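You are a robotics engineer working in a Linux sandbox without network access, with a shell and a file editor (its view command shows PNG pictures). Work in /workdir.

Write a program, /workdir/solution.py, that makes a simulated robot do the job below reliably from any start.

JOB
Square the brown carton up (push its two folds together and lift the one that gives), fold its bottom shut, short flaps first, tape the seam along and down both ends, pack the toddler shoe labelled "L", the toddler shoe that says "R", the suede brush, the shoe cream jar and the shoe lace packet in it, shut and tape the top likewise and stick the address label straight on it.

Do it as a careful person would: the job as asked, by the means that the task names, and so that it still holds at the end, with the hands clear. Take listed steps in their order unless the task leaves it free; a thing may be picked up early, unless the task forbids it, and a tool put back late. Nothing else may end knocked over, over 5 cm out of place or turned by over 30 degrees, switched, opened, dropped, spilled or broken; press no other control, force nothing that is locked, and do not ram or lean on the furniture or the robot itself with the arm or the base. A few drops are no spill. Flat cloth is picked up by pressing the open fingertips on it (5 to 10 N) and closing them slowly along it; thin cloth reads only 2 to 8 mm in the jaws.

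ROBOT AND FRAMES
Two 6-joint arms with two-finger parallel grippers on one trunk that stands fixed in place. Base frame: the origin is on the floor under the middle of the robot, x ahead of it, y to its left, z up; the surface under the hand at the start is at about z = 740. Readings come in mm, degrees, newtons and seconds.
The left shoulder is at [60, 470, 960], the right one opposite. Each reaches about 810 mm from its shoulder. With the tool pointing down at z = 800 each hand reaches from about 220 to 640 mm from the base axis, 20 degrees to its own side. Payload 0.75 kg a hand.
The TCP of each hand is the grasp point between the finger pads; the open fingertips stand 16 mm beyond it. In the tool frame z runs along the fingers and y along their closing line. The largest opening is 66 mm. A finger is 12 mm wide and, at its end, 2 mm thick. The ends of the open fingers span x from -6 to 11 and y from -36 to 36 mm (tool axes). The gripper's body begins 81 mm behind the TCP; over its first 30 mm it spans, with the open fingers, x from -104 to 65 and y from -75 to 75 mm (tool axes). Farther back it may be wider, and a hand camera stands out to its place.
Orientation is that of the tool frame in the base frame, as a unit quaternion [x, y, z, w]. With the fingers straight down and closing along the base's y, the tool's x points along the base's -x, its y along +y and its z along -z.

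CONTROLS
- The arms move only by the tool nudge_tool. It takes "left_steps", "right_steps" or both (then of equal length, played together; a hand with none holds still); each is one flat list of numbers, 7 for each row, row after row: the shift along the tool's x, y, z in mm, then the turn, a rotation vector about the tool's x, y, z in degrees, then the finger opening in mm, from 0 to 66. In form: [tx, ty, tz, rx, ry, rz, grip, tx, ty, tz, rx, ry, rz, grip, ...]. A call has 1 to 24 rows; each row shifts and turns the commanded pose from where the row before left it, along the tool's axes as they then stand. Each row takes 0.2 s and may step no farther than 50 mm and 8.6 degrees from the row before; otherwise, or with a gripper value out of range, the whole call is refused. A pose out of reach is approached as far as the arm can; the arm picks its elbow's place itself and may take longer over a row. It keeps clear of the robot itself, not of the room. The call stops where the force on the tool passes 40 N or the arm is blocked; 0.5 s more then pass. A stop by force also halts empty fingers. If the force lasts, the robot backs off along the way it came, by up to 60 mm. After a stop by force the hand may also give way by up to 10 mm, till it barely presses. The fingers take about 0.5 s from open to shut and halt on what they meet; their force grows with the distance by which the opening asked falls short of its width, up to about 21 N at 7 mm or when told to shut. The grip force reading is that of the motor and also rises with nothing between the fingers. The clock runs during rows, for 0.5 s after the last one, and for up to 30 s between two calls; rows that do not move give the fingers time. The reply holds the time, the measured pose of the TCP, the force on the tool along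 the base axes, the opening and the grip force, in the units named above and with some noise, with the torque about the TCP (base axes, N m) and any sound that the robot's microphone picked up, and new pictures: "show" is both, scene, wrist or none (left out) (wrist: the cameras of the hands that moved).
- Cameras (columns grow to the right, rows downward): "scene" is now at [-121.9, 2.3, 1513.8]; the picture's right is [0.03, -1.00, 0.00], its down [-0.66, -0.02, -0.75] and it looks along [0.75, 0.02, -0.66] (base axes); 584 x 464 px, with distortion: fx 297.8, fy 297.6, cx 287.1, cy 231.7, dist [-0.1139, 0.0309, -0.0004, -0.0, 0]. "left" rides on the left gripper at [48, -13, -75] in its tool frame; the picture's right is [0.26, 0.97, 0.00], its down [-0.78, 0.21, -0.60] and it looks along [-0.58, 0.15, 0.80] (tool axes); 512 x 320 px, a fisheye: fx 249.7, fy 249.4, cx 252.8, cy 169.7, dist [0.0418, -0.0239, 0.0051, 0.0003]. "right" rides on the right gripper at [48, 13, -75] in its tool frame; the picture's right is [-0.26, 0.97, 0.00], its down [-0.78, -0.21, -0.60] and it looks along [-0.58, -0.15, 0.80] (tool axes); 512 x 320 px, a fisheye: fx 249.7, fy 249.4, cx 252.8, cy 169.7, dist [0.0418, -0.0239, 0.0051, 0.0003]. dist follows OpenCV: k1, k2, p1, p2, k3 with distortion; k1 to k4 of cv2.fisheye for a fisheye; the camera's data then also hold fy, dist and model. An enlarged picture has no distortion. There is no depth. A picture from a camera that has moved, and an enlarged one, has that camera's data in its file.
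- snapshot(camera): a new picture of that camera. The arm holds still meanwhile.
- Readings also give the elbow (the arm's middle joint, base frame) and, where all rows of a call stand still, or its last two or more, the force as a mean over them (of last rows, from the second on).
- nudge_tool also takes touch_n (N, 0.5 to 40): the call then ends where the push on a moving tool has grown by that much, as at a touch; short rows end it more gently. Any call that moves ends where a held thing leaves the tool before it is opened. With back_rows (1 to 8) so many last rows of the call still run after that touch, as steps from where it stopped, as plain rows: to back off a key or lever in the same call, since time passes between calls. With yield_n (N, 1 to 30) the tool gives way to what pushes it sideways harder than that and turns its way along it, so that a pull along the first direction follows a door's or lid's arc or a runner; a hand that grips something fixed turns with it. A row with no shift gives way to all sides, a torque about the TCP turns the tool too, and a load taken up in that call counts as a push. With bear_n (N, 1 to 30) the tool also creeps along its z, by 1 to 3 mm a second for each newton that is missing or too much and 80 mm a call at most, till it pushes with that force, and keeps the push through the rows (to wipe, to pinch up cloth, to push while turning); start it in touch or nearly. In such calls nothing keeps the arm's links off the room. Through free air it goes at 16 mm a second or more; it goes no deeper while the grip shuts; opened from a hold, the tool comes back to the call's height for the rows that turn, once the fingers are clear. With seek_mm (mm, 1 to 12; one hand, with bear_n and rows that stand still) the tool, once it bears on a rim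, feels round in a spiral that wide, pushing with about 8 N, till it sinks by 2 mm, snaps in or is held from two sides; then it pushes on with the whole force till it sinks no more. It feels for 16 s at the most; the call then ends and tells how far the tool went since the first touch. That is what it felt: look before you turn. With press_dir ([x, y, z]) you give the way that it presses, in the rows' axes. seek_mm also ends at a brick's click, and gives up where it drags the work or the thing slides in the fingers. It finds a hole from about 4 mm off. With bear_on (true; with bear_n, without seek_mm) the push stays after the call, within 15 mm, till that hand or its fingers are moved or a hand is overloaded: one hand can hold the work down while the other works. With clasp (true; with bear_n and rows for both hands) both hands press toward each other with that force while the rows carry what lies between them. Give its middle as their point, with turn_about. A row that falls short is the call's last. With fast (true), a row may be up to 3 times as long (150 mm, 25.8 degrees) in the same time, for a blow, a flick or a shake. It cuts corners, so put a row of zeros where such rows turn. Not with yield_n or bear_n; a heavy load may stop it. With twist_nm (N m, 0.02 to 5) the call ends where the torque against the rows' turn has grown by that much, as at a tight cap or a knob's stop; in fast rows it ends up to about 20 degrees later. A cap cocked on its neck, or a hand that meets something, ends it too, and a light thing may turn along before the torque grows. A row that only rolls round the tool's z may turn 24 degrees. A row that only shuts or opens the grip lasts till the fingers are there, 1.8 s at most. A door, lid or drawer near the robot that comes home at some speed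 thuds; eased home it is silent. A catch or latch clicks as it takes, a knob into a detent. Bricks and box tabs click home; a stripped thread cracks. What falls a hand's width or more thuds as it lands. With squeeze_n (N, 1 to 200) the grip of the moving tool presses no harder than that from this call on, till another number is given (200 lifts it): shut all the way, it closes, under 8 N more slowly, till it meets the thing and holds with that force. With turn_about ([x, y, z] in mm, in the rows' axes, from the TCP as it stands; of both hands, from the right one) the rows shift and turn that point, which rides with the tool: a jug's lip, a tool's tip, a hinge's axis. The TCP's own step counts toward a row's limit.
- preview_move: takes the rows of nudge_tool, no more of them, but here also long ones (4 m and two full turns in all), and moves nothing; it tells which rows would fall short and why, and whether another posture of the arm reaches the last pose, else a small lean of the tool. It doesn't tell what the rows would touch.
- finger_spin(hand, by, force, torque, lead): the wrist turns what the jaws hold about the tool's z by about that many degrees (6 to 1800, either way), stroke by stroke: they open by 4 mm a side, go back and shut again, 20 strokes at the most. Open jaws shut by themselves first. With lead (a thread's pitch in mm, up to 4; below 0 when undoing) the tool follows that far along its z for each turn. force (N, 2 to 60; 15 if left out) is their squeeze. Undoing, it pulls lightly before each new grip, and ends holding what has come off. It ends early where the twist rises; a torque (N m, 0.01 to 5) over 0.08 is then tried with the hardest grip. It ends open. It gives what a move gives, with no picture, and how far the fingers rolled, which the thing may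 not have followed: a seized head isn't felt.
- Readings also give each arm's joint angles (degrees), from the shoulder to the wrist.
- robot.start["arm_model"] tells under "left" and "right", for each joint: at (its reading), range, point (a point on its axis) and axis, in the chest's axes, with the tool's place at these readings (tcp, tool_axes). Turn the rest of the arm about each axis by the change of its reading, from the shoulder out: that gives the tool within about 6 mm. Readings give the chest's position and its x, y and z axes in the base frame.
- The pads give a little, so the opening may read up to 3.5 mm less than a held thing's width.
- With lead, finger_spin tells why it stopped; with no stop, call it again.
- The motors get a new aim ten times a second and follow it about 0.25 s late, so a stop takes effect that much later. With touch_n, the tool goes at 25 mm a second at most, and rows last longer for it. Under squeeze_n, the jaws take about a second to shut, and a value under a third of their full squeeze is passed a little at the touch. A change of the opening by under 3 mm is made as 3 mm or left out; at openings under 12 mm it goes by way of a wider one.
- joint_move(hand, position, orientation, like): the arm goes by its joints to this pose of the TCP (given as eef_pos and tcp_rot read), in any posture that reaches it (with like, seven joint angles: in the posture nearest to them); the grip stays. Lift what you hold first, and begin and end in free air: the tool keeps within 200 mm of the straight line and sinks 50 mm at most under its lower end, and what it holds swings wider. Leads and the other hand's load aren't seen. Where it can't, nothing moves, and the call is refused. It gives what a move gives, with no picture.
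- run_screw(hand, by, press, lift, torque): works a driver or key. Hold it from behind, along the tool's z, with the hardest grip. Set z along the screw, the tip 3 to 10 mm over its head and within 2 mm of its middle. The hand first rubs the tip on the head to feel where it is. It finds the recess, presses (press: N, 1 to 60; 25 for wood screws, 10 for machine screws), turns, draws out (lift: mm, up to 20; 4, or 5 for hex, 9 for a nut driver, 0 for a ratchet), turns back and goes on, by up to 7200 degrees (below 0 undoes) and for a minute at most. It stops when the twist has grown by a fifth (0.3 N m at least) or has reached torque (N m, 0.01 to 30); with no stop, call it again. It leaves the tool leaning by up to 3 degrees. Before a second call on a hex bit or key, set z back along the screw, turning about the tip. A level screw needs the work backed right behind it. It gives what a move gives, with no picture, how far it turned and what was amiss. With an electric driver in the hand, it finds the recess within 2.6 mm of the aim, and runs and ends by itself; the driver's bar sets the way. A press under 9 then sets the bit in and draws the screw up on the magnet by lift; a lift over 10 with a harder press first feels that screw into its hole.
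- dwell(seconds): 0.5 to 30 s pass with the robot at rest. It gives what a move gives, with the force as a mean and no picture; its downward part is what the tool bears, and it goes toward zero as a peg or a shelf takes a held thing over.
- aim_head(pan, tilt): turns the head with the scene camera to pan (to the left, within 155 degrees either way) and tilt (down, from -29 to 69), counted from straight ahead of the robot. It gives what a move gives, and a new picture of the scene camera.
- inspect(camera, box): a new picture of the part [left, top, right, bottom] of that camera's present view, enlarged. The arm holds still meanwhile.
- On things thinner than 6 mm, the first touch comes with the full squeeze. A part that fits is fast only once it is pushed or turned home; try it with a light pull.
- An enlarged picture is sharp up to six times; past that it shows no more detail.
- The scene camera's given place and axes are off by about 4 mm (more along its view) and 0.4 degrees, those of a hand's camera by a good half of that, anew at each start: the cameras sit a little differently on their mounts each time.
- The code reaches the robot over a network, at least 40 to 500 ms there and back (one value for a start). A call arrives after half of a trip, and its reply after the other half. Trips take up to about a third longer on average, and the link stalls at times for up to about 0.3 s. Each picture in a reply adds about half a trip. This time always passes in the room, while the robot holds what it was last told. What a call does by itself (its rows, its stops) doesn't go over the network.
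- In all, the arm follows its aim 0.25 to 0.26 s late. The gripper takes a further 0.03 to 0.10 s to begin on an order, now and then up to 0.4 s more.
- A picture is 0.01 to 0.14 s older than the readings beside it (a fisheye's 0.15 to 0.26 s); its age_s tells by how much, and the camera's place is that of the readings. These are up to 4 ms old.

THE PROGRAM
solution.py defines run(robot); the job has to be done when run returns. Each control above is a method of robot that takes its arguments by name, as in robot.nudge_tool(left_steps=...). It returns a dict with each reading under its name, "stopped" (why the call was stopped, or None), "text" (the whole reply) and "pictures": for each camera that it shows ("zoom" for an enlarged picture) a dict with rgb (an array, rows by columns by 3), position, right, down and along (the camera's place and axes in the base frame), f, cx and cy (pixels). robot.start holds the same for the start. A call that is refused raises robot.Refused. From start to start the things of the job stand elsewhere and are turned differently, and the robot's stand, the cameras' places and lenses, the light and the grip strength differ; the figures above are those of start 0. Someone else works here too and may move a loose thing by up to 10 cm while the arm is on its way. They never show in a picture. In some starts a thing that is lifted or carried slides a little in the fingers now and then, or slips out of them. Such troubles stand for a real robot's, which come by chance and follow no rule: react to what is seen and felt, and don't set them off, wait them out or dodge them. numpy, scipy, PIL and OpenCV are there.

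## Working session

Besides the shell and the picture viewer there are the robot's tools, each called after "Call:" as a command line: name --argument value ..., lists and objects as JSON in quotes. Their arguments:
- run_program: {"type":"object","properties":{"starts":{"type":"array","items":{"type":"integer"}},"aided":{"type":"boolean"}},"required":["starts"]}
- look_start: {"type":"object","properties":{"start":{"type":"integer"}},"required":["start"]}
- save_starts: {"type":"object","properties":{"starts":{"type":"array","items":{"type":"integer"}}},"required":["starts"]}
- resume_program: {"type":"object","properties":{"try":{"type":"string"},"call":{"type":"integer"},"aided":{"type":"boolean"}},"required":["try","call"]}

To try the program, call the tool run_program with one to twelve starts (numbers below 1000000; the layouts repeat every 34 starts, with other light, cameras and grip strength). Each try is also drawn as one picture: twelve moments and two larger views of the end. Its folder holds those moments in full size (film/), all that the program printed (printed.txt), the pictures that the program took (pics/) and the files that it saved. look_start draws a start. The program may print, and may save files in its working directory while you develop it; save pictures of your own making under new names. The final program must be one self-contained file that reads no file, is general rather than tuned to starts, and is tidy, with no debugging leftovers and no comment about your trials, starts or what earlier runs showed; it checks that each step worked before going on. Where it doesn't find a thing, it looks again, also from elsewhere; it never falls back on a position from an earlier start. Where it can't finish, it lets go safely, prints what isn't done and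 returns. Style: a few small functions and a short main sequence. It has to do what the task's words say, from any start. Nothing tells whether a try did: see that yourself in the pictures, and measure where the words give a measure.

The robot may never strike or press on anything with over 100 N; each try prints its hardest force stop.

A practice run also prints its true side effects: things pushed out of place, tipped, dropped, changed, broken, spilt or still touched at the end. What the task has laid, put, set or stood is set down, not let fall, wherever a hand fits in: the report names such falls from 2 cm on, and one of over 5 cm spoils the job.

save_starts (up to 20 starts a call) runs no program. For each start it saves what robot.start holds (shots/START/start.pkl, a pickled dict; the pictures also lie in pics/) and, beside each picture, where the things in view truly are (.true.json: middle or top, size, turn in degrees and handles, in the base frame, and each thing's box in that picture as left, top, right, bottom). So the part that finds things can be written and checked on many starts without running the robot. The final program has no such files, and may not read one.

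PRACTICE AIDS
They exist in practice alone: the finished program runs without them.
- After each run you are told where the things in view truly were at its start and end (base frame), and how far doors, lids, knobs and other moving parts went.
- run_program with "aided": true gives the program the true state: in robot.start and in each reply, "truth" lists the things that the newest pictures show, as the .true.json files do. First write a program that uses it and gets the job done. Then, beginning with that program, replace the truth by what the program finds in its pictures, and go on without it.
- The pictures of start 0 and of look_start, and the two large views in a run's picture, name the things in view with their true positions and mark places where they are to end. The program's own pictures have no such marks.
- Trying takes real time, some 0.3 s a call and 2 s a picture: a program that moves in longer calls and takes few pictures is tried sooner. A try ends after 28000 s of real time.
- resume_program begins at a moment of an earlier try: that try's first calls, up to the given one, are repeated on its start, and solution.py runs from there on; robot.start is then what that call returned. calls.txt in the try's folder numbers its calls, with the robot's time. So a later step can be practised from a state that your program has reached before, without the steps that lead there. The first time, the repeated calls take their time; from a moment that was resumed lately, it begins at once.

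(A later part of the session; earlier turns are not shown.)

```bash
cd /workdir && ls && wc -l src/*.py && cat tools/mk.py && cat dev/u.py dev/until.py dev/x11.py
```

```text
P
dev
pics
runs
shots
solution.py
src
start0
tools
v
  244 src/a_kin.py
  241 src/b_rig.py
  126 src/c_view.py
  118 src/d_cal.py
  106 src/e_things.py
  118 src/f_carton.py
  121 src/f_track.py
  262 src/g_fold.py
  225 src/h_tape.py
  242 src/i_pack.py
   81 src/j_plan.py
  276 src/k_main.py
 2160 total
"""mk.py exp.py [run[_start] mark]: build solution.py from src/ + dev/hook.py + experiment; mk.py final: src/ alone"""
import sys,pickle,glob,os
src=''.join(open(p).read() for p in sorted(glob.glob('/workdir/src/*.py')))
if sys.argv[1]!='final':
    st=None; name=None
    if len(sys.argv)>2:
        r=sys.argv[2].split('_'); d=glob.glob('/workdir/runs/%03d_%s'%(int(r[0]),'start'+r[1] if len(r)>1 else '*'))[0]
        name=sys.argv[3]; st=pickle.load(open(d+'/states.pkl','rb'))[name]; print(os.path.basename(d),'call',st[0])
    src+=open('/workdir/dev/hook.py').read()+'\n'+''.join(open('/workdir/dev/'+p).read() for p in sys.argv[1].split(','))+'\nFROM = %r\nSTATE = %r\n'%(name,st)
compile(src,'s','exec')
open('/workdir/solution.py','w').write(src)
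# ---- the real job, with marks and errors against the truth
NAMES = {'shoe': 'toddler shoe', 'brush': 'suede brush', 'jar': 'shoe cream jar', 'packet': 'shoe lace packet', 'gun': 'red tape gun', 'label': 'address label'}
def fp(t): return '(%d %d %d)' % (t[0, 3], t[1, 3], round(yaw_of(t)))
def rig_state(g): return (g.head_mount, {h: (a.zero, a.shift, a.mount, a.joints, a.width) for h, a in g.arms.items()})
def caller(n=1): return [f.name for f in traceback.extract_stack()[:-1] if not f.name.startswith(('dev_', '<', 'run')) and f.name != 'attempt'][-n - 2:]
def dev_tagger(f):
    def dev_f(self, *a):
        v = f(self, *a); e = self.robot.trace[-1]
        e.update(tag=caller(0)[-1], rig=rig_state(self), carton=self.carton and (type(self.carton).__name__, dict(self.carton.__dict__)), places=dict(self.places), step=STEP[0], tcp={h: a.tcp for h, a in self.arms.items()})
        return v
    return dev_f
Rig.zoom, Rig.snap = dev_tagger(Rig.zoom), dev_tagger(Rig.snap)
STEP = ['']
def fresh(): return G.robot.reply.get('truth') or []
def dev_find(f):
    def dev_g(self, view, reach):
        was = self.place; self = f(self, view, reach); T = {t['name'][13:]: t for t in fresh() if t['name'].startswith('brown carton')}; err = ''
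        if '' in T:
            t = T['']; P = spot(*t['centre'][:2], yaw_of(self.place) + wrap(t['yaw'] + 90 - yaw_of(self.place), 180))
            P = P @ move_by(86.7) if type(self) is Carton and self.attitude[2, 2] > .5 else P
            d = inv(P @ move_by(y=85 * sin(getattr(self, 'shear', 0)))) @ self.place; err = np.r_[d[:2, 3], yaw_of(d)]
        odd = self.agreement < (.6 if type(self) is Carton else .5) or len(err) and max(abs(err) / (6, 6, 2)) > 1 or gap(was, self.place) > 12
        log('  !f' if odd else '   f', caller(0)[-2:], 'a %.2f' % self.agreement, fp(self.place), 'moved %d' % gap(was, self.place), 'err', err, *((self.upper.astype(int), 'sh %.1f' % self.shear) if type(self) is Carton else ()))
        return self
    return dev_g
Carton.find, Flat.find = dev_find(Carton.find), dev_find(Flat.find)
def dev_note(f):
    def dev_g(rig, name, place=None):
        was = rig.places.get(name); f(rig, name, place); k = kind_of(name)
        ts = [spot(*t['centre'][:2], t['yaw'] + 90 * (k == 'label')) for t in fresh() if t['name'] == NAMES[k]]
        if place is not None:
            d = inv(min(ts, key=lambda t: gap(t, place))) @ place if ts else None
            err = '' if d is None else np.r_[d[:2, 3], wrap(yaw_of(d), 180) * (k != 'jar')]
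            odd = len(err) and max(abs(err) / (7, 7, 6)) > 1 or was is not None and gap(was, place) > 15
            log('  !n' if odd else '   n', caller(0)[-1:], name, fp(place), 'moved %d' % gap(was, place) if was is not None else 'new', 'err', err)
    return dev_g
note = dev_note(note)
def dev_logged(f):
    def dev_g(rig, *a):
        log('   >', f.__name__, *[fp(x) if isinstance(x, np.ndarray) else x for x in a if not isinstance(x, list)]); return f(rig, *a)
    return dev_g
draw_in, slide_flat, shift_gun, pick, carry = map(dev_logged, (draw_in, slide_flat, shift_gun, pick, carry))
def dev_roll(rig, work, keys, *a, f=roll, **k):
    rig.heard = ''; f(rig, work, keys, *a, **k); HEARD.append(rig.heard.replace('rip', 'r').replace('snap', 'S').replace(', ', '') + ('(%.0f)' % rig.right.width) * (rig.right.width > 22.9))
def dev_hold(rig, f=check_hold):
    gun = f(rig); d = on_gun() @ inv(rig.hold); HEARD.append('[%d %d %d %d]' % (*(at(d, (-45, -15, 0)) + (45, 15, 0))[::2], *rotvec(d[:3, :3])[1:])); return gun
def dev_let(rig, f=let_gun_go): f(rig); log('   ~', ' | '.join(HEARD)); HEARD.clear()
def dev_tape(*a, f=tape_contrasts): t = f(*a); log('   ~ tints', *np.nan_to_num(100 * t, nan=-1).round().astype(int)); return t
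HEARD = []
roll, check_hold, let_gun_go, tape_contrasts = dev_roll, dev_hold, dev_let, dev_tape
def print(*a): log('  !!', *a)
MARKS = 'survey room square near far stand shorts1 long1 shut1 tape1 flip pack1 pack2 pack3 pack4 pack5 shorts2 long2 shut2 tape2 fetch stick label home'.split()
def dev_main(g):
    for n in range(MARKS.index(FROM) + 1 if FROM else 0, MARKS.index(UNTIL) + 1):
        STEP[0] = MARKS[n]
        if not attempt(g, *(JOB + [('gun home', gun_back_home)])[n]): log('GAVE UP', MARKS[n]); break
        if MARKS[n] in ('square', 'far', 'stand', 'tape1', 'flip', 'tape2'): flaps_log(MARKS[n])
        if MARKS[n] == 'pack5': log('   in box', [(t['name'][-5:], *at(inv(g.carton.frame), t['centre']).round().astype(int).tolist(), t['tilt']) for t in g.call('aim_head', pan=0, tilt=52).get('truth', []) if t['name'] in list(NAMES.values())[:4]])
        mark(MARKS[n])
    if UNTIL == 'home' or MARKS[n] != UNTIL: g.holder = None; withdraw(g)
UNTIL = 'home'
UNTIL = 'tape1'
```

```bash
cd /workdir && cat src/a_kin.py src/b_rig.py
```

```text
"""Squares a flat carton up, shuts and tapes its bottom, packs it, shuts and tapes its top and labels it.

Lengths are in mm and angles in degrees; a pose is a 4 x 4 matrix in the base frame.
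"""
from contextlib import contextmanager, suppress
from copy import copy
from functools import cache
from itertools import dropwhile, product

import cv2
import numpy as np
from scipy.ndimage import map_coordinates
from scipy.spatial.transform import Rotation


class Trouble(Exception):
    """A step did not go as it should."""


def expect(holds, otherwise):
    if not holds:
        raise Trouble(otherwise)


@contextmanager
def or_else(undo):
    """Undoes a step that meets trouble, as far as that can be done."""
    try:
        yield
    except Trouble:
        for _ in range(3):
            with suppress(Trouble):
                undo()
                break
        raise


# ---------------------------------------------------------------- geometry

TABLE = 740.0
AHEAD, LEFT, UP = np.eye(3)


def vec(*a):
    return np.array(a, float)


def size(v):
    return float(np.linalg.norm(v))


def sin(degrees):
    return np.sin(np.radians(degrees))


def cos(degrees):
    return np.cos(np.radians(degrees))


def wrap(degrees, period=360):
    return (degrees + period / 2) % period - period / 2


def bearing(v):
    return np.degrees(np.arctan2(v[1], v[0]))


def from_rotvec(v):
    return cv2.Rodrigues(np.radians(np.asarray(v, float)))[0]


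def rotvec(m):
    return Rotation.from_matrix(m).as_rotvec(degrees=True)


def pose(p=(0, 0, 0), r=None):
    t = np.eye(4)
    t[:3, 3] = p
    if r is not None:
        t[:3, :3] = r
    return t


def move_by(x=0, y=0, z=0):
    return pose((x, y, z))


def turn(axis, degrees):
    return pose(r=from_rotvec(axis * degrees))


def spot(x, y, yaw, height=0):
    return pose((x, y, TABLE + height)) @ turn(UP, yaw)


def yaw_of(t):
    return bearing(t[:3, 0])


def inv(t):
    return pose(-t[:3, :3].T @ t[:3, 3], t[:3, :3].T)


def at(t, p):
    return np.asarray(p, float) @ t[:3, :3].T + t[:3, 3]


def shifted(t, d):
    return pose(t[:3, 3] + d, t[:3, :3])


def raised(t, d):
    return shifted(t, UP * d)


def back(t, d):
    return t @ move_by(z=-d)


def gap(a, b):
    return size(a[:3, 3] - b[:3, 3])


def twist(a, b):
    return rotvec(a[:3, :3].T @ b[:3, :3])


def blend(a, b, s):
    return pose(a[:3, 3] + s * (b[:3, 3] - a[:3, 3]), a[:3, :3] @ from_rotvec(s * twist(a, b)))


def densely(poses, n=3):
    return [blend(a, b, s) for a, b in zip(poses, poses[1:]) for s in np.arange(n) / n] + [poses[-1]]


def point(tip, az, el, roll=0):
    """The TCP pose with the fingertips at tip, pointing to azimuth az and el below the level.

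    At roll 0 the fingers close level and the hand camera is underneath."""
    return back(pose(tip) @ turn(UP, az) @ turn(LEFT, el + 90) @ turn(UP, roll), 16)


def box(frame, low, high):
    low, high = vec(*low), vec(*high)
    return frame @ pose((low + high) / 2), abs(high - low) / 2


def shell(low, high, step=28):
    """Points on the faces of a box."""
    grid = [np.linspace(a, b, 2 + int(abs(b - a) / step)) for a, b in zip(low, high)]
    points = np.array(list(product(*grid)))
    return points[((points == low) | (points == high)).any(1)]


def distance(points, boxes):
    """The least distance of any of the points from any of the boxes, below zero inside one."""
    frames, halves = map(np.array, zip(*boxes))
    d = np.abs((points - frames[:, None, :3, 3]) @ frames[:, :3, :3]) - halves[:, None]
    return float((np.linalg.norm(np.maximum(d, 0), axis=2) + np.minimum(d.max(2), 0)).min())


# ---------------------------------------------------------------- the arms' build

SIDE = {'left': 1, 'right': -1}
UPPER, FORE, HAND, BEND = 305.9, 300.0, 200.0, 11.31
LIMITS = np.array([[-175, -104, 2, -175, -105, -175], [175, 70, 178, 175, 126, 175]], float)
GRIPPER = [((-22, -75, -108), (22, 75, -81)), ((20, -26, -100), (65, 26, -70)), ((-105, -23, -150), (-20, 23, -98)),
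           ((-30, -32, -225), (30, 32, -108))]
GRIPPER_POINTS = np.vstack([shell(*part) for part in GRIPPER])
STAND = box(pose(), (-300, -620, 800), (195, 620, 833))
FIXTURES = [STAND, box(pose(), (-300, -2000, 600), (2000, 2000, TABLE)), box(pose(), (-280, -60, 800), (-90, 60, 1600))]


def finger_points(side, width):
    return np.vstack([np.linspace((6 * x, side * (width / 2 + 2 * y), 16), (22 * x, side * (width / 2 + 28 * y), -65), 6)
                      for x in (-1, 1) for y in (0, 1)])


@cache
def hand_points(width):
    return np.vstack([GRIPPER_POINTS, finger_points(1, width), finger_points(-1, width)])


def shoulder(side):
    return vec(60, 470 * side, 960)


def arm_frames(side, q):
    """The frames after each joint, and the TCP last."""
    links = [pose(shoulder(side)), pose(), move_by(UPPER * sin(BEND), 0, UPPER * cos(BEND)), pose(), move_by(z=FORE), pose()]
    frames, t = [], pose()
    for link, axis, angle in zip(links, (-side * UP, LEFT, LEFT, -side * UP, LEFT, -side * UP), q):
        t = t @ link @ turn(axis, angle)
        frames.append(t)
    return frames + [t @ move_by(z=HAND)]


def torques(side, frames, where, force):
    """What a force at that place in the tool frame does to each joint, in N m."""
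    hinges = [-side * f[:3, 2] if i in (0, 3, 5) else f[:3, 1] for i, f in enumerate(frames[:6])]
    return (hinges * np.cross([at(frames[6], where) - f[:3, 3] for f in frames[:6]], force)).sum(1) / 1000


def arm_boxes(side, q, width=66):
    f = arm_frames(side, q)
    fingers = [((-12, -width / 2 - 12, -25), (12, width / 2 + 12, 16)), ((-22, -width / 2 - 28, -81), (22, width / 2 + 28, -25))]
    return [box(f[0], (-110, -80, -130), (80, 80, 40)), box(f[1], (-30, -35, 0), (85, 35, 320)),
            box(f[2], (-35, -45, -30), (35, 45, FORE))] + [box(f[6], *part) for part in GRIPPER + fingers]


def postures(side, t):
    """The joint angles (elbow up, wrist either way) that give the TCP pose t."""
    w = t[:3, 3] - HAND * t[:3, 2] - shoulder(side)
    d = size(w)
    if not 100 < d < UPPER + FORE - 0.5:
        return []
    q1 = -side * bearing(w)
    q2 = bearing((w[2], size(w[:2]))) - np.degrees(np.arccos((UPPER ** 2 + d * d - FORE ** 2) / (2 * UPPER * d))) - BEND
    q3 = BEND + np.degrees(np.arccos((d * d - UPPER ** 2 - FORE ** 2) / (2 * UPPER * FORE)))
    m = (turn(UP, -side * q1) @ turn(LEFT, q2 + q3)).T @ t
    q5 = np.degrees(np.arccos(np.clip(m[2, 2], -1, 1)))
    return [vec(q1, q2, q3, -side * bearing(s * m[:2, 2]), s * q5, -side * bearing((-s * m[2, 0], s * m[2, 1]))) for s in (1, -1)]


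def nearest(qs, near):
    return min((near + wrap(q - near) for q in qs), key=lambda q: np.abs(q - near).sum())


def joint_room(q):
    return float(np.min(np.minimum(q - LIMITS[0], LIMITS[1] - q)))


def tracks(side, path):
    """For each wrist posture: the least room to a limit or a singular posture along the path, and its joint angles."""
    choices = [postures(side, t) for t in path]
    found = []
    for track in np.unwrap(choices, axis=0, period=360).transpose(1, 0, 2) if all(choices) else []:
        jump = np.abs(np.diff(track, axis=0, prepend=track[:1])).max()
        found.append((min(joint_room(track), track[:, 2].min() - 35, np.abs(track[:, 4]).min() - 5, 90 - jump), track))
    return found


def room(side, path):
    return max((r for r, _ in tracks(side, path)), default=-99)


# ---------------------------------------------------------------- moving the arms

class Arm:
    """One arm: what it reads, what it was told, and how its true pose differs from the reading."""

    def __init__(self, hand, reply):
        self.hand, self.side = hand, SIDE[hand]
        self.zero, self.shift, self.mount = np.zeros(6), np.zeros(3), pose()
        self.drag, self.trim = np.zeros(6), np.zeros(6)
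        self.grip = 66.0
        self.unload()
        self.read(reply)
        self.rebase()

    def unload(self):
        """The burden is the weight in the hand, with where it acts; the cargo is the outline of what is held."""
        self.burden, self.cargo = np.zeros(4), np.zeros((0, 3))

    def read(self, reply):
        self.raw = pose(reply[self.hand + '_eef_pos'], Rotation.from_quat(reply[self.hand + '_tcp_rot']).as_matrix())
        self.joints = np.delete(reply[self.hand + '_joint angles'], 2)
        self.width, self.force = reply[self.hand + '_gripper_width'], vec(*reply[self.hand + '_contact_force'])

    def rebase(self):
        self.sent, self.aim, self.q = self.raw, self.tcp, self.joints.copy()

    def error(self, q):
        """What turns a pose as read at the joint angles q into the true one."""
        return shifted(arm_frames(self.side, q + self.zero)[-1], self.shift) @ inv(arm_frames(self.side, q)[-1])

    @property
    def tcp(self):
        return self.error(self.joints) @ self.raw

    def solve(self, t):
        qs = [q - self.zero for q in postures(self.side, shifted(t, -self.shift))]
        if not qs or joint_room(nearest(qs, self.q)) < 0:
            raise Trouble(f'a place is out of reach of the {self.hand} arm')
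        return nearest(qs, self.q)

    def whirls(self, t):
        """Whether the step to t turns a joint too far for one row; with a straight elbow, its friction would read as a blow."""
        most = np.interp(self.q[2], (48, 80), (4, 16))
        return np.abs(self.solve(t) - self.q).max() > most and gap(self.aim, t) + size(twist(self.aim, t)) > 0.5

    def lead(self, t):
        """The pose to ask for so that the soft joints, with their friction and load, come to rest at t."""
        q = self.solve(t)
        self.drag = np.clip(self.drag + (q - self.q) / 0.4, -1, 1)
        self.trim = self.trim * np.exp(-np.abs(q - self.q).max() / 15)
        self.q, self.aim = q, t
        f = arm_frames(self.side, q)
        held = torques(self.side, f, self.burden[:3], -UP * self.burden[3])
        load = held[1] + sum(m * size(f[i][:2, 3] - f[0][:2, 3]) for i, m in ((2, 0.0085), (4, 0.0060), (6, 0.0045)))
        friction = vec(0.13, 0.58 + 0.09 * load, 0.42 + 0.15 * held[2], 0.05, 0.3, 0.15)
        sag = vec(0, 0.28 + 0.18 * load, 0.25, 0, 0.05, 0) + held * vec(0, 0.06, 0.25, 1.2, 1.1, 5.5)
        return arm_frames(self.side, q - sag + friction * self.drag + self.trim)[-1]

    def pushing(self, t, force, where=(0, 0, 16)):
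        """The pose to aim at so that the hand, held up at t, pushes with that force."""
        q = self.solve(t) + self.zero
        give = torques(self.side, arm_frames(self.side, q), where, force) * vec(0.3, 0.15, 0.2, 0.8, 0.6, 3.5)
        return shifted(arm_frames(self.side, q + give)[-1], self.shift)

    def rows_to(self, goal, n):
        rows = []
        for k in range(n, 0, -1):
            step = blend(self.sent, goal, 1 / k)
            rows.append([*(inv(self.sent) @ step)[:3, 3], *twist(self.sent, step), self.grip])
            self.sent = step
        return np.round(rows, 4).tolist()

    def clearance(self, q, blocks):
        f = arm_frames(self.side, q + self.zero)
        hand = at(f[6], np.vstack([hand_points(self.grip), self.cargo]))
        forearm = np.linspace(f[2][:3, 3], f[4][:3, 3], 7)
        return min(distance(hand, blocks + arm_boxes(self.side, q)[:2]), distance(forearm, blocks) - 45)


def route(arm, goal, blocks):
    """Joint angles to pass through, in straight lines of joint space, so that the arm keeps clear of the blocks."""
    reach = vec(9, 9, 7, 3, 4, 2)
    span = lambda a, b: size((a - b) * reach)
    ends = [(q, arm.clearance(q, blocks) - 4) for q in (arm.joints, goal)]

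    def free(a, b):
        way = np.linspace(a, b, 2 + int(span(a, b) / 25))
        way = np.random.default_rng(0).permutation(way)
        return all(arm.clearance(q, blocks) > min(35, *(c + 0.12 * span(q, e) for e, c in ends)) for q in way)

    if free(arm.joints, goal):
        return [goal]
    rng, trees = np.random.default_rng(1), ([[arm.joints]], [[goal]])
    for n in range(600):
        via = arm.joints + rng.uniform() * (goal - arm.joints) + rng.normal(0, 60 + n, 6) / reach
        via = np.clip(via, LIMITS[0] + vec(12, 12, 43, 12, 12, 12), LIMITS[1] - vec(12, 12, 40, 12, 12, 12))
        ways = [min(tree, key=lambda way: span(way[-1], via)) + [via] for tree in trees]
        joined = [free(*way[-2:]) for way in ways]
        if all(joined):
            return ways[0][1:] + ways[1][-2::-1]
        for tree, way, ok in zip(trees, ways, joined):
            tree += [way] * ok
    raise Trouble(f'the {arm.hand} arm finds no free way')


class Rig:
    """The robot, with what is known of the things on the table."""

    def __init__(self, robot):
        self.robot = robot
        self.arms = {hand: Arm(hand, robot.start) for hand in SIDE}
        self.left, self.right = self.arms.values()
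        self.head_mount, self.overview, self.heard = pose(), None, ''
        self.blocks, self.places, self.packed = {}, {}, []
        self.carton = self.leaflet = self.work = self.gun_home = self.hold = self.holder = self.labelling = None
        self.fails = 0

    @contextmanager
    def without(self, name):
        """Leaves that thing out of what is in the way."""
        kept = self.blocks.pop(name, [])
        try:
            yield
        finally:
            self.blocks.setdefault(name, kept)

    def call(self, control, **args):
        try:
            reply = getattr(self.robot, control)(**args)
        except self.robot.Refused as refusal:
            raise Trouble(f'{control} was refused: {refusal}')
        if 'left_eef_pos' in reply:
            for arm in self.arms.values():
                arm.read(reply)
        self.heard += str(reply.get('heard') or '')
        if reply.get('stopped'):
            for hand, arm in self.arms.items():
                arm.sent = arm.raw
                if hand + '_steps' in args or hand == args.get('hand'):
                    arm.rebase()
            raise Trouble(reply['stopped'])
        return reply

    def move(self, speed=150, spin=40, grip=None, rest=0, touch=None, **paths):
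        """Leads one hand or both through poses; grip is one opening or one for each hand."""
        paths = {self.arms[hand]: [p] if isinstance(p, np.ndarray) else p for hand, p in paths.items()}
        for arm in paths if grip is not None else []:
            arm.grip = grip[arm.hand] if isinstance(grip, dict) else grip
        steps = [[arm.aim for arm in paths]]
        for k in range(max(map(len, paths.values()))):
            legs = [(a, p[min(k, len(p) - 1)]) for a, p in zip(steps[-1], paths.values())]
            n = 1 + int(max(max(gap(a, b) / min(speed / 5, 35), size(twist(a, b)) / min(spin / 5, 6.5)) for a, b in legs) - 1e-6)
            steps += [[blend(a, b, (i + 1) / n) for a, b in legs] for i in range(n)]
        rows, steps = {arm.hand + '_steps': [] for arm in paths}, steps[1:] + steps[-1:] * rest
        try:
            while steps:
                if any(arm.whirls(t) for arm, t in zip(paths, steps[0])):
                    steps.insert(0, [blend(arm.aim, t, 0.5) for arm, t in zip(paths, steps[0])])
                    continue
                goals = {arm: arm.lead(t) for arm, t in zip(paths, steps.pop(0))}
                n = 1 + int(max(max(gap(arm.sent, t) / 48, size(twist(arm.sent, t)) / 8.4) for arm, t in goals.items()))
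                for arm, t in goals.items():
                    rows[arm.hand + '_steps'] += arm.rows_to(t, n)
        except Trouble:
            for arm in paths:
                self.swing(arm.hand, arm.joints)
            raise
        for k in range(0, len(next(iter(rows.values()))), 24):
            self.call('nudge_tool', **{name: sum(r[k:k + 24], []) for name, r in rows.items()}, **{'touch_n': touch} if touch else {})

    def settle(self, *hands, tries=2):
        """Takes out what is left between aim and pose in free air."""
        for _ in range(tries):
            off = [arm for arm in map(self.arms.get, hands) if gap(arm.tcp, arm.aim) > 1.5]
            for arm in off:
                arm.trim = arm.trim + np.clip(0.9 * (arm.q - arm.solve(arm.tcp)), -2, 2)
            if off:
                self.move(rest=1, **{arm.hand: arm.aim for arm in off})

    def jaws(self, hand, width):
        self.move(grip=width, rest=2, **{hand: self.arms[hand].aim})
        return self.arms[hand].width

    def swing(self, hand, q):
        arm = self.arms[hand]
        arm.q, arm.trim, arm.drag = q, np.zeros(6), np.sign(np.round(q - arm.joints))
        arm.sent = arm.lead(shifted(arm_frames(arm.side, q + arm.zero)[-1], arm.shift))
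        self.call('joint_move', hand=hand, position=arm.sent[:3, 3].tolist(), like=np.insert(q, 2, 0).tolist(),
                  orientation=Rotation.from_matrix(arm.sent[:3, :3]).as_quat().tolist())

    def obstacles(self, hand):
        other = self.right if hand == 'left' else self.left
        return FIXTURES + sum(self.blocks.values(), []) + arm_boxes(other.side, other.joints + other.zero, other.width)

    def go(self, hand, path, grip=None):
        """Takes the hand round all that is known to the start of the path, in the posture that suits the whole path."""
        arm = self.arms[hand]
        found = [(r, track[0] - arm.zero, track) for r, track in tracks(arm.side, [shifted(t, -arm.shift) for t in path])]
        if not found:
            raise Trouble(f'a place is out of reach of the {hand} arm')
        _, goal, _ = min(found, key=lambda f: np.abs(f[1] - arm.joints).max() + np.abs(f[2][:, 3]).mean() + 30 * max(0, 12 - f[0]))
        start = arm.joints
        for via in route(arm, goal, self.obstacles(hand)):
            for q in straight_parts(arm.side, start, via):
                self.swing(hand, q)
            start = via
        if grip is not None:
            arm.grip = grip

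    def park(self, *hands):
        for hand in hands:
            self.go(hand, [point((300, 490 * SIDE[hand], 1060), 0, 80)])

    def snap(self, hand):
        arm = self.arms[hand]
        view = View(self.call('nudge_tool', show='wrist', **{hand + '_steps': [0] * 6 + [arm.grip]})['pictures'][hand])
        view.pose = arm.error(arm.joints) @ view.given @ arm.mount
        hide_fingers(view, arm.side, arm.width)
        return view

    def zoom(self, centre, half):
        """The scene camera's view of what lies within half of centre."""
        high, wide = self.overview.rgb.shape[:2]
        reach = min(half * self.overview.f[1] / size(centre - self.overview.pose[:3, 3]), high / 2 - 1) * vec(wide / high, 1)
        middle = np.clip(self.overview.project(centre)[0], reach, (wide, high) - reach)
        view = View(self.call('inspect', camera='scene', box=[int(v) for v in (*middle - reach, *middle + reach)])['pictures']['zoom'])
        view.pose = view.given @ self.head_mount
        for arm in self.arms.values():
            for frame, half in arm_boxes(arm.side, arm.joints + arm.zero, arm.width):
                view.hide(at(frame, shell(-half - 4, half + 4, 999)))
        return view


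def straight_parts(side, a, b):
    """Splits a joint move till the tool keeps near the straight line of each part, as joint_move demands."""
    way = np.array([arm_frames(side, q)[-1][:3, 3] for q in np.linspace(a, b, 7)])
    if np.linalg.norm(way - np.linspace(way[0], way[-1], 7), axis=1).max() < 150 and way[:, 2].min() > way[[0, -1], 2].min() - 30:
        return [b]
    return straight_parts(side, a, (a + b) / 2) + straight_parts(side, (a + b) / 2, b)
```

```bash
cd /workdir && cat src/c_view.py src/d_cal.py src/e_things.py
```

```text
# ---------------------------------------------------------------- pictures

class View:
    """A picture with its camera's model."""

    def __init__(self, picture):
        self.rgb = np.ascontiguousarray(picture['rgb'])
        self.f, self.c = vec(picture['f'], picture.get('fy', picture['f'])), vec(picture['cx'], picture['cy'])
        self.fisheye, self.dist = picture.get('model') == 'fisheye', vec(*picture.get('dist', np.zeros(5)))
        axes = Rotation.from_matrix(np.c_[picture['right'], picture['down'], picture['along']]).as_matrix()
        self.pose = self.given = pose(picture['position'], axes)
        self.hidden = np.zeros(self.rgb.shape[:2], np.uint8)

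    def hide(self, points):
        """Marks what lies behind the hull of these points as not seen."""
        points = points[at(inv(self.pose), points)[:, 2] > 5]
        if len(points) > 2:
            cv2.fillConvexPoly(self.hidden, cv2.convexHull(self.project(points).clip(-9999, 9999).astype(np.int32)), 1)

    def sample(self, image, pixels):
        """The image's values at these pixels; NaN where it shows nothing of the scene."""
        u, v = np.moveaxis(pixels, -1, 0)
        seen = map_coordinates(self.hidden, [v, u], order=0, cval=1) == 0
        return np.where(seen, map_coordinates(image, [v, u], order=1), np.nan)

    def project(self, points):
        p, k = at(inv(self.pose), np.atleast_2d(points)), self.dist
        if self.fisheye:
            r = np.hypot(p[:, 0], p[:, 1]) + 1e-9
            a = np.arctan2(r, p[:, 2])
            xy = p[:, :2] * (a * np.polyval([*k[3::-1], 1], np.minimum(a, 1.5) ** 2) / r)[:, None]
        else:
            x, y = (p[:, :2] / np.maximum(p[:, 2:], 1e-3)).T
            r2 = np.minimum(x * x + y * y, 4)
            g = np.polyval([k[4], k[1], k[0], 1], r2)
            xy = np.c_[x * g + 2 * k[2] * x * y + k[3] * (r2 + 2 * x * x), y * g + k[2] * (r2 + 2 * y * y) + 2 * k[3] * x * y]
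        return xy * self.f + self.c

    def flat(self, image, frame, xs, ys):
        """An image of this view as it falls on the xy plane of frame: rows follow xs and columns ys."""
        gx, gy = np.meshgrid(xs, ys, indexing='ij')
        u, v = self.project(at(frame, np.c_[gx.ravel(), gy.ravel(), np.zeros(gx.size)])).astype(np.float32).T
        return cv2.remap(image, u.reshape(gx.shape), v.reshape(gx.shape), cv2.INTER_LINEAR)

    def colour(self, hues, saturation, value):
        """Where the hue (-60 to 300) lies in that range and saturation and value (0 to 1) are at least those."""
        h, s, v = cv2.split(cv2.cvtColor(cv2.GaussianBlur(self.rgb, (0, 0), 0.7).astype(np.float32) / 255, cv2.COLOR_RGB2HSV))
        h = (h + 60) % 360 - 60
        return ((h >= hues[0]) & (h <= hues[1]) & (s >= saturation) & (v >= value)).astype(np.float32)


def cardness(view, darkest=0.1):
    """How brown each pixel is, on a scale from the picture's own greys to its browns: the light and its glare shift both."""
    r, _, b = cv2.split(cv2.GaussianBlur(view.rgb, (0, 0), 0.7) + np.float32(8))
    warmth = (r - b) / r
    card = np.median(warmth[r - b >= np.percentile(r - b, 92)])
    grey = np.clip(np.percentile(warmth, 30), -0.1, card / 2)
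    brown = np.interp(warmth, grey + (card - grey) * vec(0.25, 0.7), (0, 1))
    return cv2.GaussianBlur(brown * view.colour((16, 60), 0, darkest), (0, 0), 0.8)


def likely_places(view, image, shape, window, yaws, step=4):
    """Poses within the window (x from, to, y from, to) where the image fills the shape's outline and not a ring round it, best first."""
    body = np.vstack(shape)
    level = move_by(z=TABLE + (body[:, 2].min() + body[:, 2].max()) / 2)
    eye = at(inv(level), view.pose[:3, 3]) - (np.mean(window[:2]), np.mean(window[2:]), 0)
    far = np.linalg.norm(body[:, :2], axis=1).max()
    ring = max(3, int(far / 7 / step))
    n = int((far + np.ptp(body[:, 2])) / step) + ring
    xs, ys = (np.arange(low - n * step, high + n * step, step) for low, high in (window[:2], window[2:]))
    plan = view.flat(np.where(view.hidden, 0, image - 0.2).astype(np.float32), level, xs, ys)
    found = []
    for yaw in yaws:
        inside = np.zeros((2 * n + 1, 2 * n + 1), np.float32)
        for part in shape:
            rays = at(inv(level) @ spot(0, 0, yaw), part) - eye
            shadow = eye - rays * eye[2] / rays[:, 2:]
            cv2.fillConvexPoly(inside, cv2.convexHull((16 * (shadow[:, 1::-1] / step + n)).astype(np.int32)), 1, shift=4)
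        round_it = cv2.dilate(inside, None, iterations=ring) - inside
        score = cv2.matchTemplate(plan, inside / inside.sum() - round_it / round_it.sum(), cv2.TM_CCORR)
        for _ in range(4):
            i, j = np.unravel_index(score.argmax(), score.shape)
            found.append((float(score[i, j]), spot(xs[i + n], ys[j + n], yaw)))
            cv2.circle(score, (int(j), int(i)), int(far / step), -1, -1)
    places = []
    for score, t in sorted(found, key=lambda f: -f[0]):
        if all(gap(t, other) > 0.7 * far for _, other in places):
            places.append((score, t))
    return places


def find_edges(view, image, points, outer, reach, least, either=False):
    """Searches from the points toward the outer points and back, within reach mm, for where the image falls off most, or changes either way.

    Gives the pixels found, the directions across the edge, and which of the points have an edge."""
    pixels = view.project(points)
    across = view.project(outer[0]) - pixels
    along = view.project(outer[1]) - pixels
    normal = along[:, ::-1] * (1, -1) / np.linalg.norm(along, axis=1, keepdims=True)
    normal *= np.sign((normal * across).sum(1, keepdims=True))
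    reach = np.maximum(reach * view.f[0] / np.linalg.norm(points - view.pose[:3, 3], axis=1), 1.5)[:, None]
    s = np.arange(-reach.max() - 2, reach.max() + 2.1, 0.5)
    profile = view.sample(image, pixels[:, None] + s[:, None] * normal[:, None])
    s, fall = s[2:-2], np.nan_to_num(profile[:, :-4] - profile[:, 4:])
    fall = abs(fall) if either else fall
    peak = (fall * np.clip(1 - 0.5 * (s / reach) ** 2, 0, None) * (abs(s) <= reach)).argmax(1)
    best = fall[np.arange(len(peak)), peak]
    weight = np.clip(fall - 0.6 * best[:, None], 0, None) * (abs(s - s[peak][:, None]) < 2.2) + 1e-9
    return pixels + normal * ((weight * s).sum(1) / weight.sum(1))[:, None], normal, best > least


def misfit(view, points, edges):
    pixels, normal, found = edges
    return ((view.project(points) - pixels) * normal).sum(1)[found]


def improve(residual, z, noise, rounds=3):
    """Robust least squares from z on, for parameters that are scaled to be about 0 +- 1 beforehand."""
    for _ in range(rounds):
        r = residual(z)
        slope = np.array([(residual(z + 0.01 * d) - r) / 0.01 for d in np.eye(len(z))]).reshape(len(z), -1)
        weighted = slope / (noise ** 2 + 2 * r ** 2)
        z = z - np.linalg.solve(weighted @ slope.T + np.eye(len(z)), weighted @ r + z)
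    return z


# ---------------------------------------------------------------- the flat carton, and what it tells of arms and cameras

def lens(side):
    """The hand camera in the tool frame."""
    return move_by(48, -13 * side, -75) @ turn(UP, 90 - 15 * side) @ turn(AHEAD, -36.7)


def hide_fingers(view, side, width):
    tool = view.pose @ inv(lens(side))
    for s in (1, -1):
        view.hide(at(tool, np.vstack([np.linspace((x * 9, s * (width / 2 + y * 5 - 3), 19), (x * 24, s * (width / 2 + y * 45 - 3), -75), 12)
                                      for x in (-1, 1) for y in (0, 1)])))


def flat_box(flat):
    return box(flat, (-137, -290, 0), (137, 120, 14))


def flat_edges():
    """Points on the upper flaps' edges of the flat carton, the way out at each, and which of them belong to its outline."""
    rows = []
    for s in (1, -1):
        rows += [(s * 136.9, y, s, 0, 1) for y in np.linspace(-280, -60, 12)]
        rows += [(s * x, y, 0, out, outline) for x in np.linspace(60, 120, 5)
                 for y, out, outline in ((-287.1, -1, 1), (117.5, 1, 1), (-52.8, 1, 0), (-47.2, -1, 0))]
    rows += [(129.5, y, 1, 0, 2) for y in np.linspace(-40, 110, 8)] + [(-129.5, y, -1, 0, 2) for y in np.linspace(-40, 110, 8)]
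    x, y, dx, dy, outline = np.transpose(rows)
    return np.c_[x, y, np.interp(y, (-50, 120), (13.7, 7.7))], np.c_[dx, dy, 0 * x], outline


def match_flat(view, flat, reach):
    points, out, outline = flat_edges()
    outer = at(flat, points + out), at(flat, points + np.cross(UP, out))
    clear = at(flat, points)[:, 0] > (215 if view.fisheye else 255)
    if reach > 6:
        pixels, normal, found = find_edges(view, cardness(view, 0.3), at(flat, points), outer, reach, 0.25)
        return pixels, normal, found & clear & (outline > 0)
    pixels, normal, found = find_edges(view, cv2.GaussianBlur(view.rgb[..., 0] / 255, (0, 0), 0.6), at(flat, points), outer, reach, 0.07)
    return pixels, normal, found & clear & (outline < 2)


def calibrate(rig, flat, shots):
    """Fits the joints' zeros, the cameras' mounts and the flat carton's pose to pictures of it: (arm or None, joints, view)."""
    spread = np.r_[np.tile(np.r_[[0.5] * 3, [2.5] * 3, [1.5] * 6, [0.2] * 3], 2), 3, 3, 4, [0.3] * 3, 30, 30, 5]
    mount = lambda x: pose(x[:3], from_rotvec(x[3:]))
    home, points = vec(10, 0, 105, 0, 75, 0), flat_edges()[0]

    def apply(z):
        x = z * spread
        for arm, y in zip(rig.arms.values(), (x[:15], x[15:30])):
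            arm.zero, arm.mount = y[:6], mount(y[9:])
            arm.shift = y[6:9] + (arm_frames(arm.side, home)[-1] - arm_frames(arm.side, home + y[:6])[-1])[:3, 3]
        rig.head_mount = mount(x[30:36])
        for arm, joints, view in shots:
            view.pose = arm.error(joints) @ view.given @ arm.mount if arm else view.given @ rig.head_mount
        return flat @ move_by(*x[36:38]) @ turn(UP, x[38])

    def residual(z):
        placed = at(apply(z), points)
        return np.concatenate([misfit(view, placed, e) for (_, _, view), e in zip(shots, edges)])

    z = np.zeros(len(spread))
    for reach in (45, 25, 12, 5, 3, 2):
        edges = [match_flat(view, apply(z), reach) for _, _, view in shots]
        z = improve(residual, z, reach / 3)
    expect(np.median(abs(residual(z))) < 0.8, 'the pictures of the flat carton do not agree')
    return apply(z)


def peering(side, target, far, hand):
    """The hand, turned as it is, at the place from which its camera sees the target that far off, above the fingers."""
    return shifted(hand, target - at(hand @ lens(side), (0, -0.2 * far, far)))


def looking(side, target, far, az, el, roll):
    return peering(side, target, far, point((0, 0, 0), bearing(target - shoulder(side)) + az * side, el, roll * side))


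class Flat:
    """Where the carton lies while it is flat: its frame is the middle of its front wall."""

    def __init__(self, place, agreement=1):
        self.place, self.agreement = place, agreement

    @property
    def frame(self):
        return self.place @ move_by(0, -85, 10)

    def boxes(self):
        return [flat_box(self.place)]

    solid = boxes

    def find(self, view, reach):
        """The flat carton as the view shows it, within reach of where it was."""
        x, y = self.place[:2, 3]
        outline, window = [prism(oblong(272, 405, 0, -85), 12)], (x - reach, x + reach, y - reach, y + reach)
        agreement, guess = likely_places(view, cardness(view, 0.3), outline, window, range(-39, 46, 3), 5)[0]
        placed, z = lambda z: guess @ move_by(*z[:2] * 20) @ turn(UP, z[2] * 5), np.zeros(3)
        for reach in (12, 8, 5, 3):
            edges = match_flat(view, placed(z), reach)
            z = improve(lambda z: misfit(view, at(placed(z), flat_edges()[0]), edges), z, reach / 3)
        return Flat(placed(z), agreement)


def survey_flat(rig, flat):
    """Looks at the flat carton with all three cameras, from wrist postures that differ widely."""
    shots = [(None, None, rig.zoom(at(flat, (0, -85, 10)), 240))]
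    for hand, side in SIDE.items():
        for az, el, roll in ((0, 88, 0), (-30, 70, 70), (10, 52, 140), (30, 70, -70), (-10, 52, -140)):
            poses = (looking(side, at(flat, (0, y * side - 85, 12)), 240, az, el - lower, roll) for y in (40, 90, 140) for lower in (0, 12, 24))
            for t in list(filter(lambda t: room(side, [t]) > 8 and t[2, 3] > 855, poses))[:1]:
                rig.go(hand, [t])
                shots.append((rig.arms[hand], rig.arms[hand].joints, rig.snap(hand)))
        rig.park(hand)
    return calibrate(rig, flat, shots)


# ---------------------------------------------------------------- finding the loose things

def prism(outline, *heights):
    return np.array([(x, y, z) for x, y in outline for z in heights], float)


def circle(x, y, r):
    return [(x + r * cos(a), y + r * sin(a)) for a in range(0, 360, 15)]


def oblong(length, width, x=0, y=0):
    return list(product((x - length / 2, x + length / 2), (y - width / 2, y + width / 2)))


SOLE = [(x, s * y) for x, y in ((-63, 3), (-59, 11), (-49, 18), (-34, 21), (24, 26), (44, 23), (59, 16), (64, 3)) for s in (1, -1)]
UPPER_OF_SHOE = [(x, s * y, z) for x, y, z in ((-67, 5, 42), (-62, 13, 37), (-36, 20, 34), (9, 15, 45), (39, 23, 27), (61, 7, 28)) for s in (1, -1)]
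SHAPES = {'shoe': [np.vstack([prism(SOLE, 1, 12), UPPER_OF_SHOE])],
          'brush': [np.vstack([prism(oblong(94, 33), 14, 27), prism(oblong(86, 26), 4)])],
          'jar': [prism(circle(0, 0, 26), 1, 38)],
          'packet': [prism(oblong(75, 40), 0, 22)],
          'gun': [prism(circle(37, 9, 55), 5, 52), prism(oblong(125, 19, -89.5, -17), 12, 45)],
          'label': [prism(oblong(114, 76), 75)]}


def stands_out(view, near):
    """How much each pixel differs from the grey table round that place: 0 for the table or a shadow, 1 for a thing."""
    rgb = cv2.GaussianBlur(view.rgb, (0, 0), 0.6).astype(np.float32) + 8
    round_it = view.project(np.c_[near[:2] + shell((-130, -130, 0), (130, 130, 0), 12)[:, :2], np.full(1058, TABLE)])
    samples = np.array([view.sample(rgb[..., c], round_it) for c in range(3)]).T
    samples = samples[np.isfinite(samples[:, 0])]
    if len(samples) < 20:
        return np.zeros(rgb.shape[:2], np.float32)
    vivid = np.ptp(samples, axis=1) / samples.max(1) + samples.max(1) / 400
    ratio = rgb / np.median(samples[vivid <= np.percentile(vivid, 40)], axis=0).astype(np.float32)
    return np.tanh(1.6 * np.ptp(ratio, axis=2) + 0.7 * np.clip(ratio.mean(2) - 1.5, 0, None))


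def silhouette(view, points, step=7):
    """Points along the outline that this convex body shows, with the way out and the way along at each."""
    eye, middle = view.pose[:3, 3], points.mean(0)
    rays = at(inv(pose(eye, Rotation.align_vectors([middle - eye], [UP])[0].as_matrix())), points)
    hull = points[cv2.convexHull((1000 * rays[:, :2] / rays[:, 2:]).astype(np.float32), returnPoints=False)[:, 0]]
    rows = [(a + (b - a) * s, (b - a) / size(b - a)) for a, b in zip(hull, np.roll(hull, -1, 0))
            for n in [1 + int(size(b - a) / step)] for s in (np.arange(n) + 0.5) / n]
    on, along = np.array(rows).transpose(1, 0, 2)
    return on, (on + 0.05 * (on - middle), on + along)


def fit_outlines(view, parts, placed, z, reaches, step=7):
    """The pose placed(z) at which the outlines of the parts, (body, image), lie on the images' edges, and the share of them that does."""
    scale = view.f[0] / gap(view.pose, placed(z))
    for reach in reaches:
        outlines = [silhouette(view, at(placed(z), body), step) for body, _ in parts]
        edges = [find_edges(view, image, on, outer, reach, 0.18) for (_, image), (on, outer) in zip(parts, outlines)]
        own = [at(inv(placed(z)), on) for on, _ in outlines]
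        residual = lambda z: np.concatenate([misfit(view, at(placed(z), p), e) for p, e in zip(own, edges)])
        z = improve(residual, z, scale * reach / 2.5, rounds=2)
    seen = sum(np.isfinite(view.sample(parts[0][1], view.project(on))).sum() for on, _ in outlines)
    return placed(z), (np.abs(residual(z)) < 2.5 * scale).sum() / max(seen, 0.6 * sum(map(len, own)))


def fit_shape(view, image, shape, guess):
    placed = lambda z: guess @ move_by(*z[:2] * 25) @ turn(UP, z[2] * 15)
    return fit_outlines(view, [(body, image) for body in shape], placed, np.zeros(3), (12, 7, 4, 3))


def likeness(view, kind, near):
    """How much each pixel looks like a part of that kind of thing, and an image whose edges are its outline."""
    if kind == 'label':
        white, scale = cv2.GaussianBlur(view.rgb.min(2).astype(np.float32) / 255, (0, 0), 0.6), view.f[0] / size(near - view.pose[:3, 3])
        plain = cv2.morphologyEx(white, cv2.MORPH_CLOSE, np.ones((1 + 2 * int(4 * scale),) * 2))
        whitest = np.clip(1 - (cv2.dilate(plain, np.ones((1 + 2 * int(22 * scale),) * 2)) - plain) / 0.07, 0, 1)
        ink = np.tanh(cv2.GaussianBlur(plain - white, (0, 0), 4 * scale) / 0.04)
        return whitest * np.clip(2 * plain, 0, 1) + ink * np.clip(3 * plain - 1, 0, 1) / 2, 5 * plain
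    apart = stands_out(view, near)
    red, teal = view.colour((-30, 17), 0.25, 0.1), view.colour((120, 220), 0.2, 0.1)
    if kind == 'gun':
        return np.maximum(view.colour((-30, 45), 0.25, 0.2), 0.6 * apart), apart + view.rgb[..., 0] / 255
    return {'jar': teal, 'packet': red}.get(kind, apart * (1 - red) * (1 - teal)), apart


def hollowness(view, shoe):
    """How much darker a shoe is in its opening than round its middle."""
    red = lambda low, high: np.nanmedian(np.r_[128, view.sample(view.rgb[..., 0] + 5.0, view.project(at(shoe, shell(low, high, 4))))])
    return max(0, 1 - red((-42, -5, 37), (-10, 5, 38)) / red((8, -14, 30), (44, 14, 31)))


def find(view, kind, window):
    """What looks like things of that kind in the window, as (sureness, pose), the surest first."""
    like, edges = likeness(view, kind, vec(np.mean(window[:2]), np.mean(window[2:]), TABLE))
    yaws = {'jar': [0], 'gun': range(-60, 49, 6), 'label': range(-45, 46, 5)}.get(kind, range(0, 360 if kind == 'shoe' else 180, 12))
    found = []
    for fill, guess in likely_places(view, like, SHAPES[kind], window, yaws)[:5]:
        fits = [fit_shape(view, edges, SHAPES[kind], guess @ turn(UP, a)) for a in ((0, 180) if kind == 'shoe' else (0,))]
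        place, share = max(fits, key=lambda f: hollowness(view, f[0]))
        found.append((fill * share * (2 * hollowness(view, place) ** 2 if kind == 'shoe' else 1), place))
    found.sort(key=lambda f: -f[0])
    return [f for n, f in enumerate(found) if all(gap(f[1], other) > 45 for _, other in found[:n])]


def find_placard(view):
    """The foot of the leaflet that stands at the back of the table."""
    foot = [prism([(0, -215), (0, 215), (130, 250), (130, -250)], 0)]
    return likely_places(view, stands_out(view, vec(500, 380, TABLE)), foot, (560, 860, -200, 260), range(-20, 21, 2), 5)[0][1]
```

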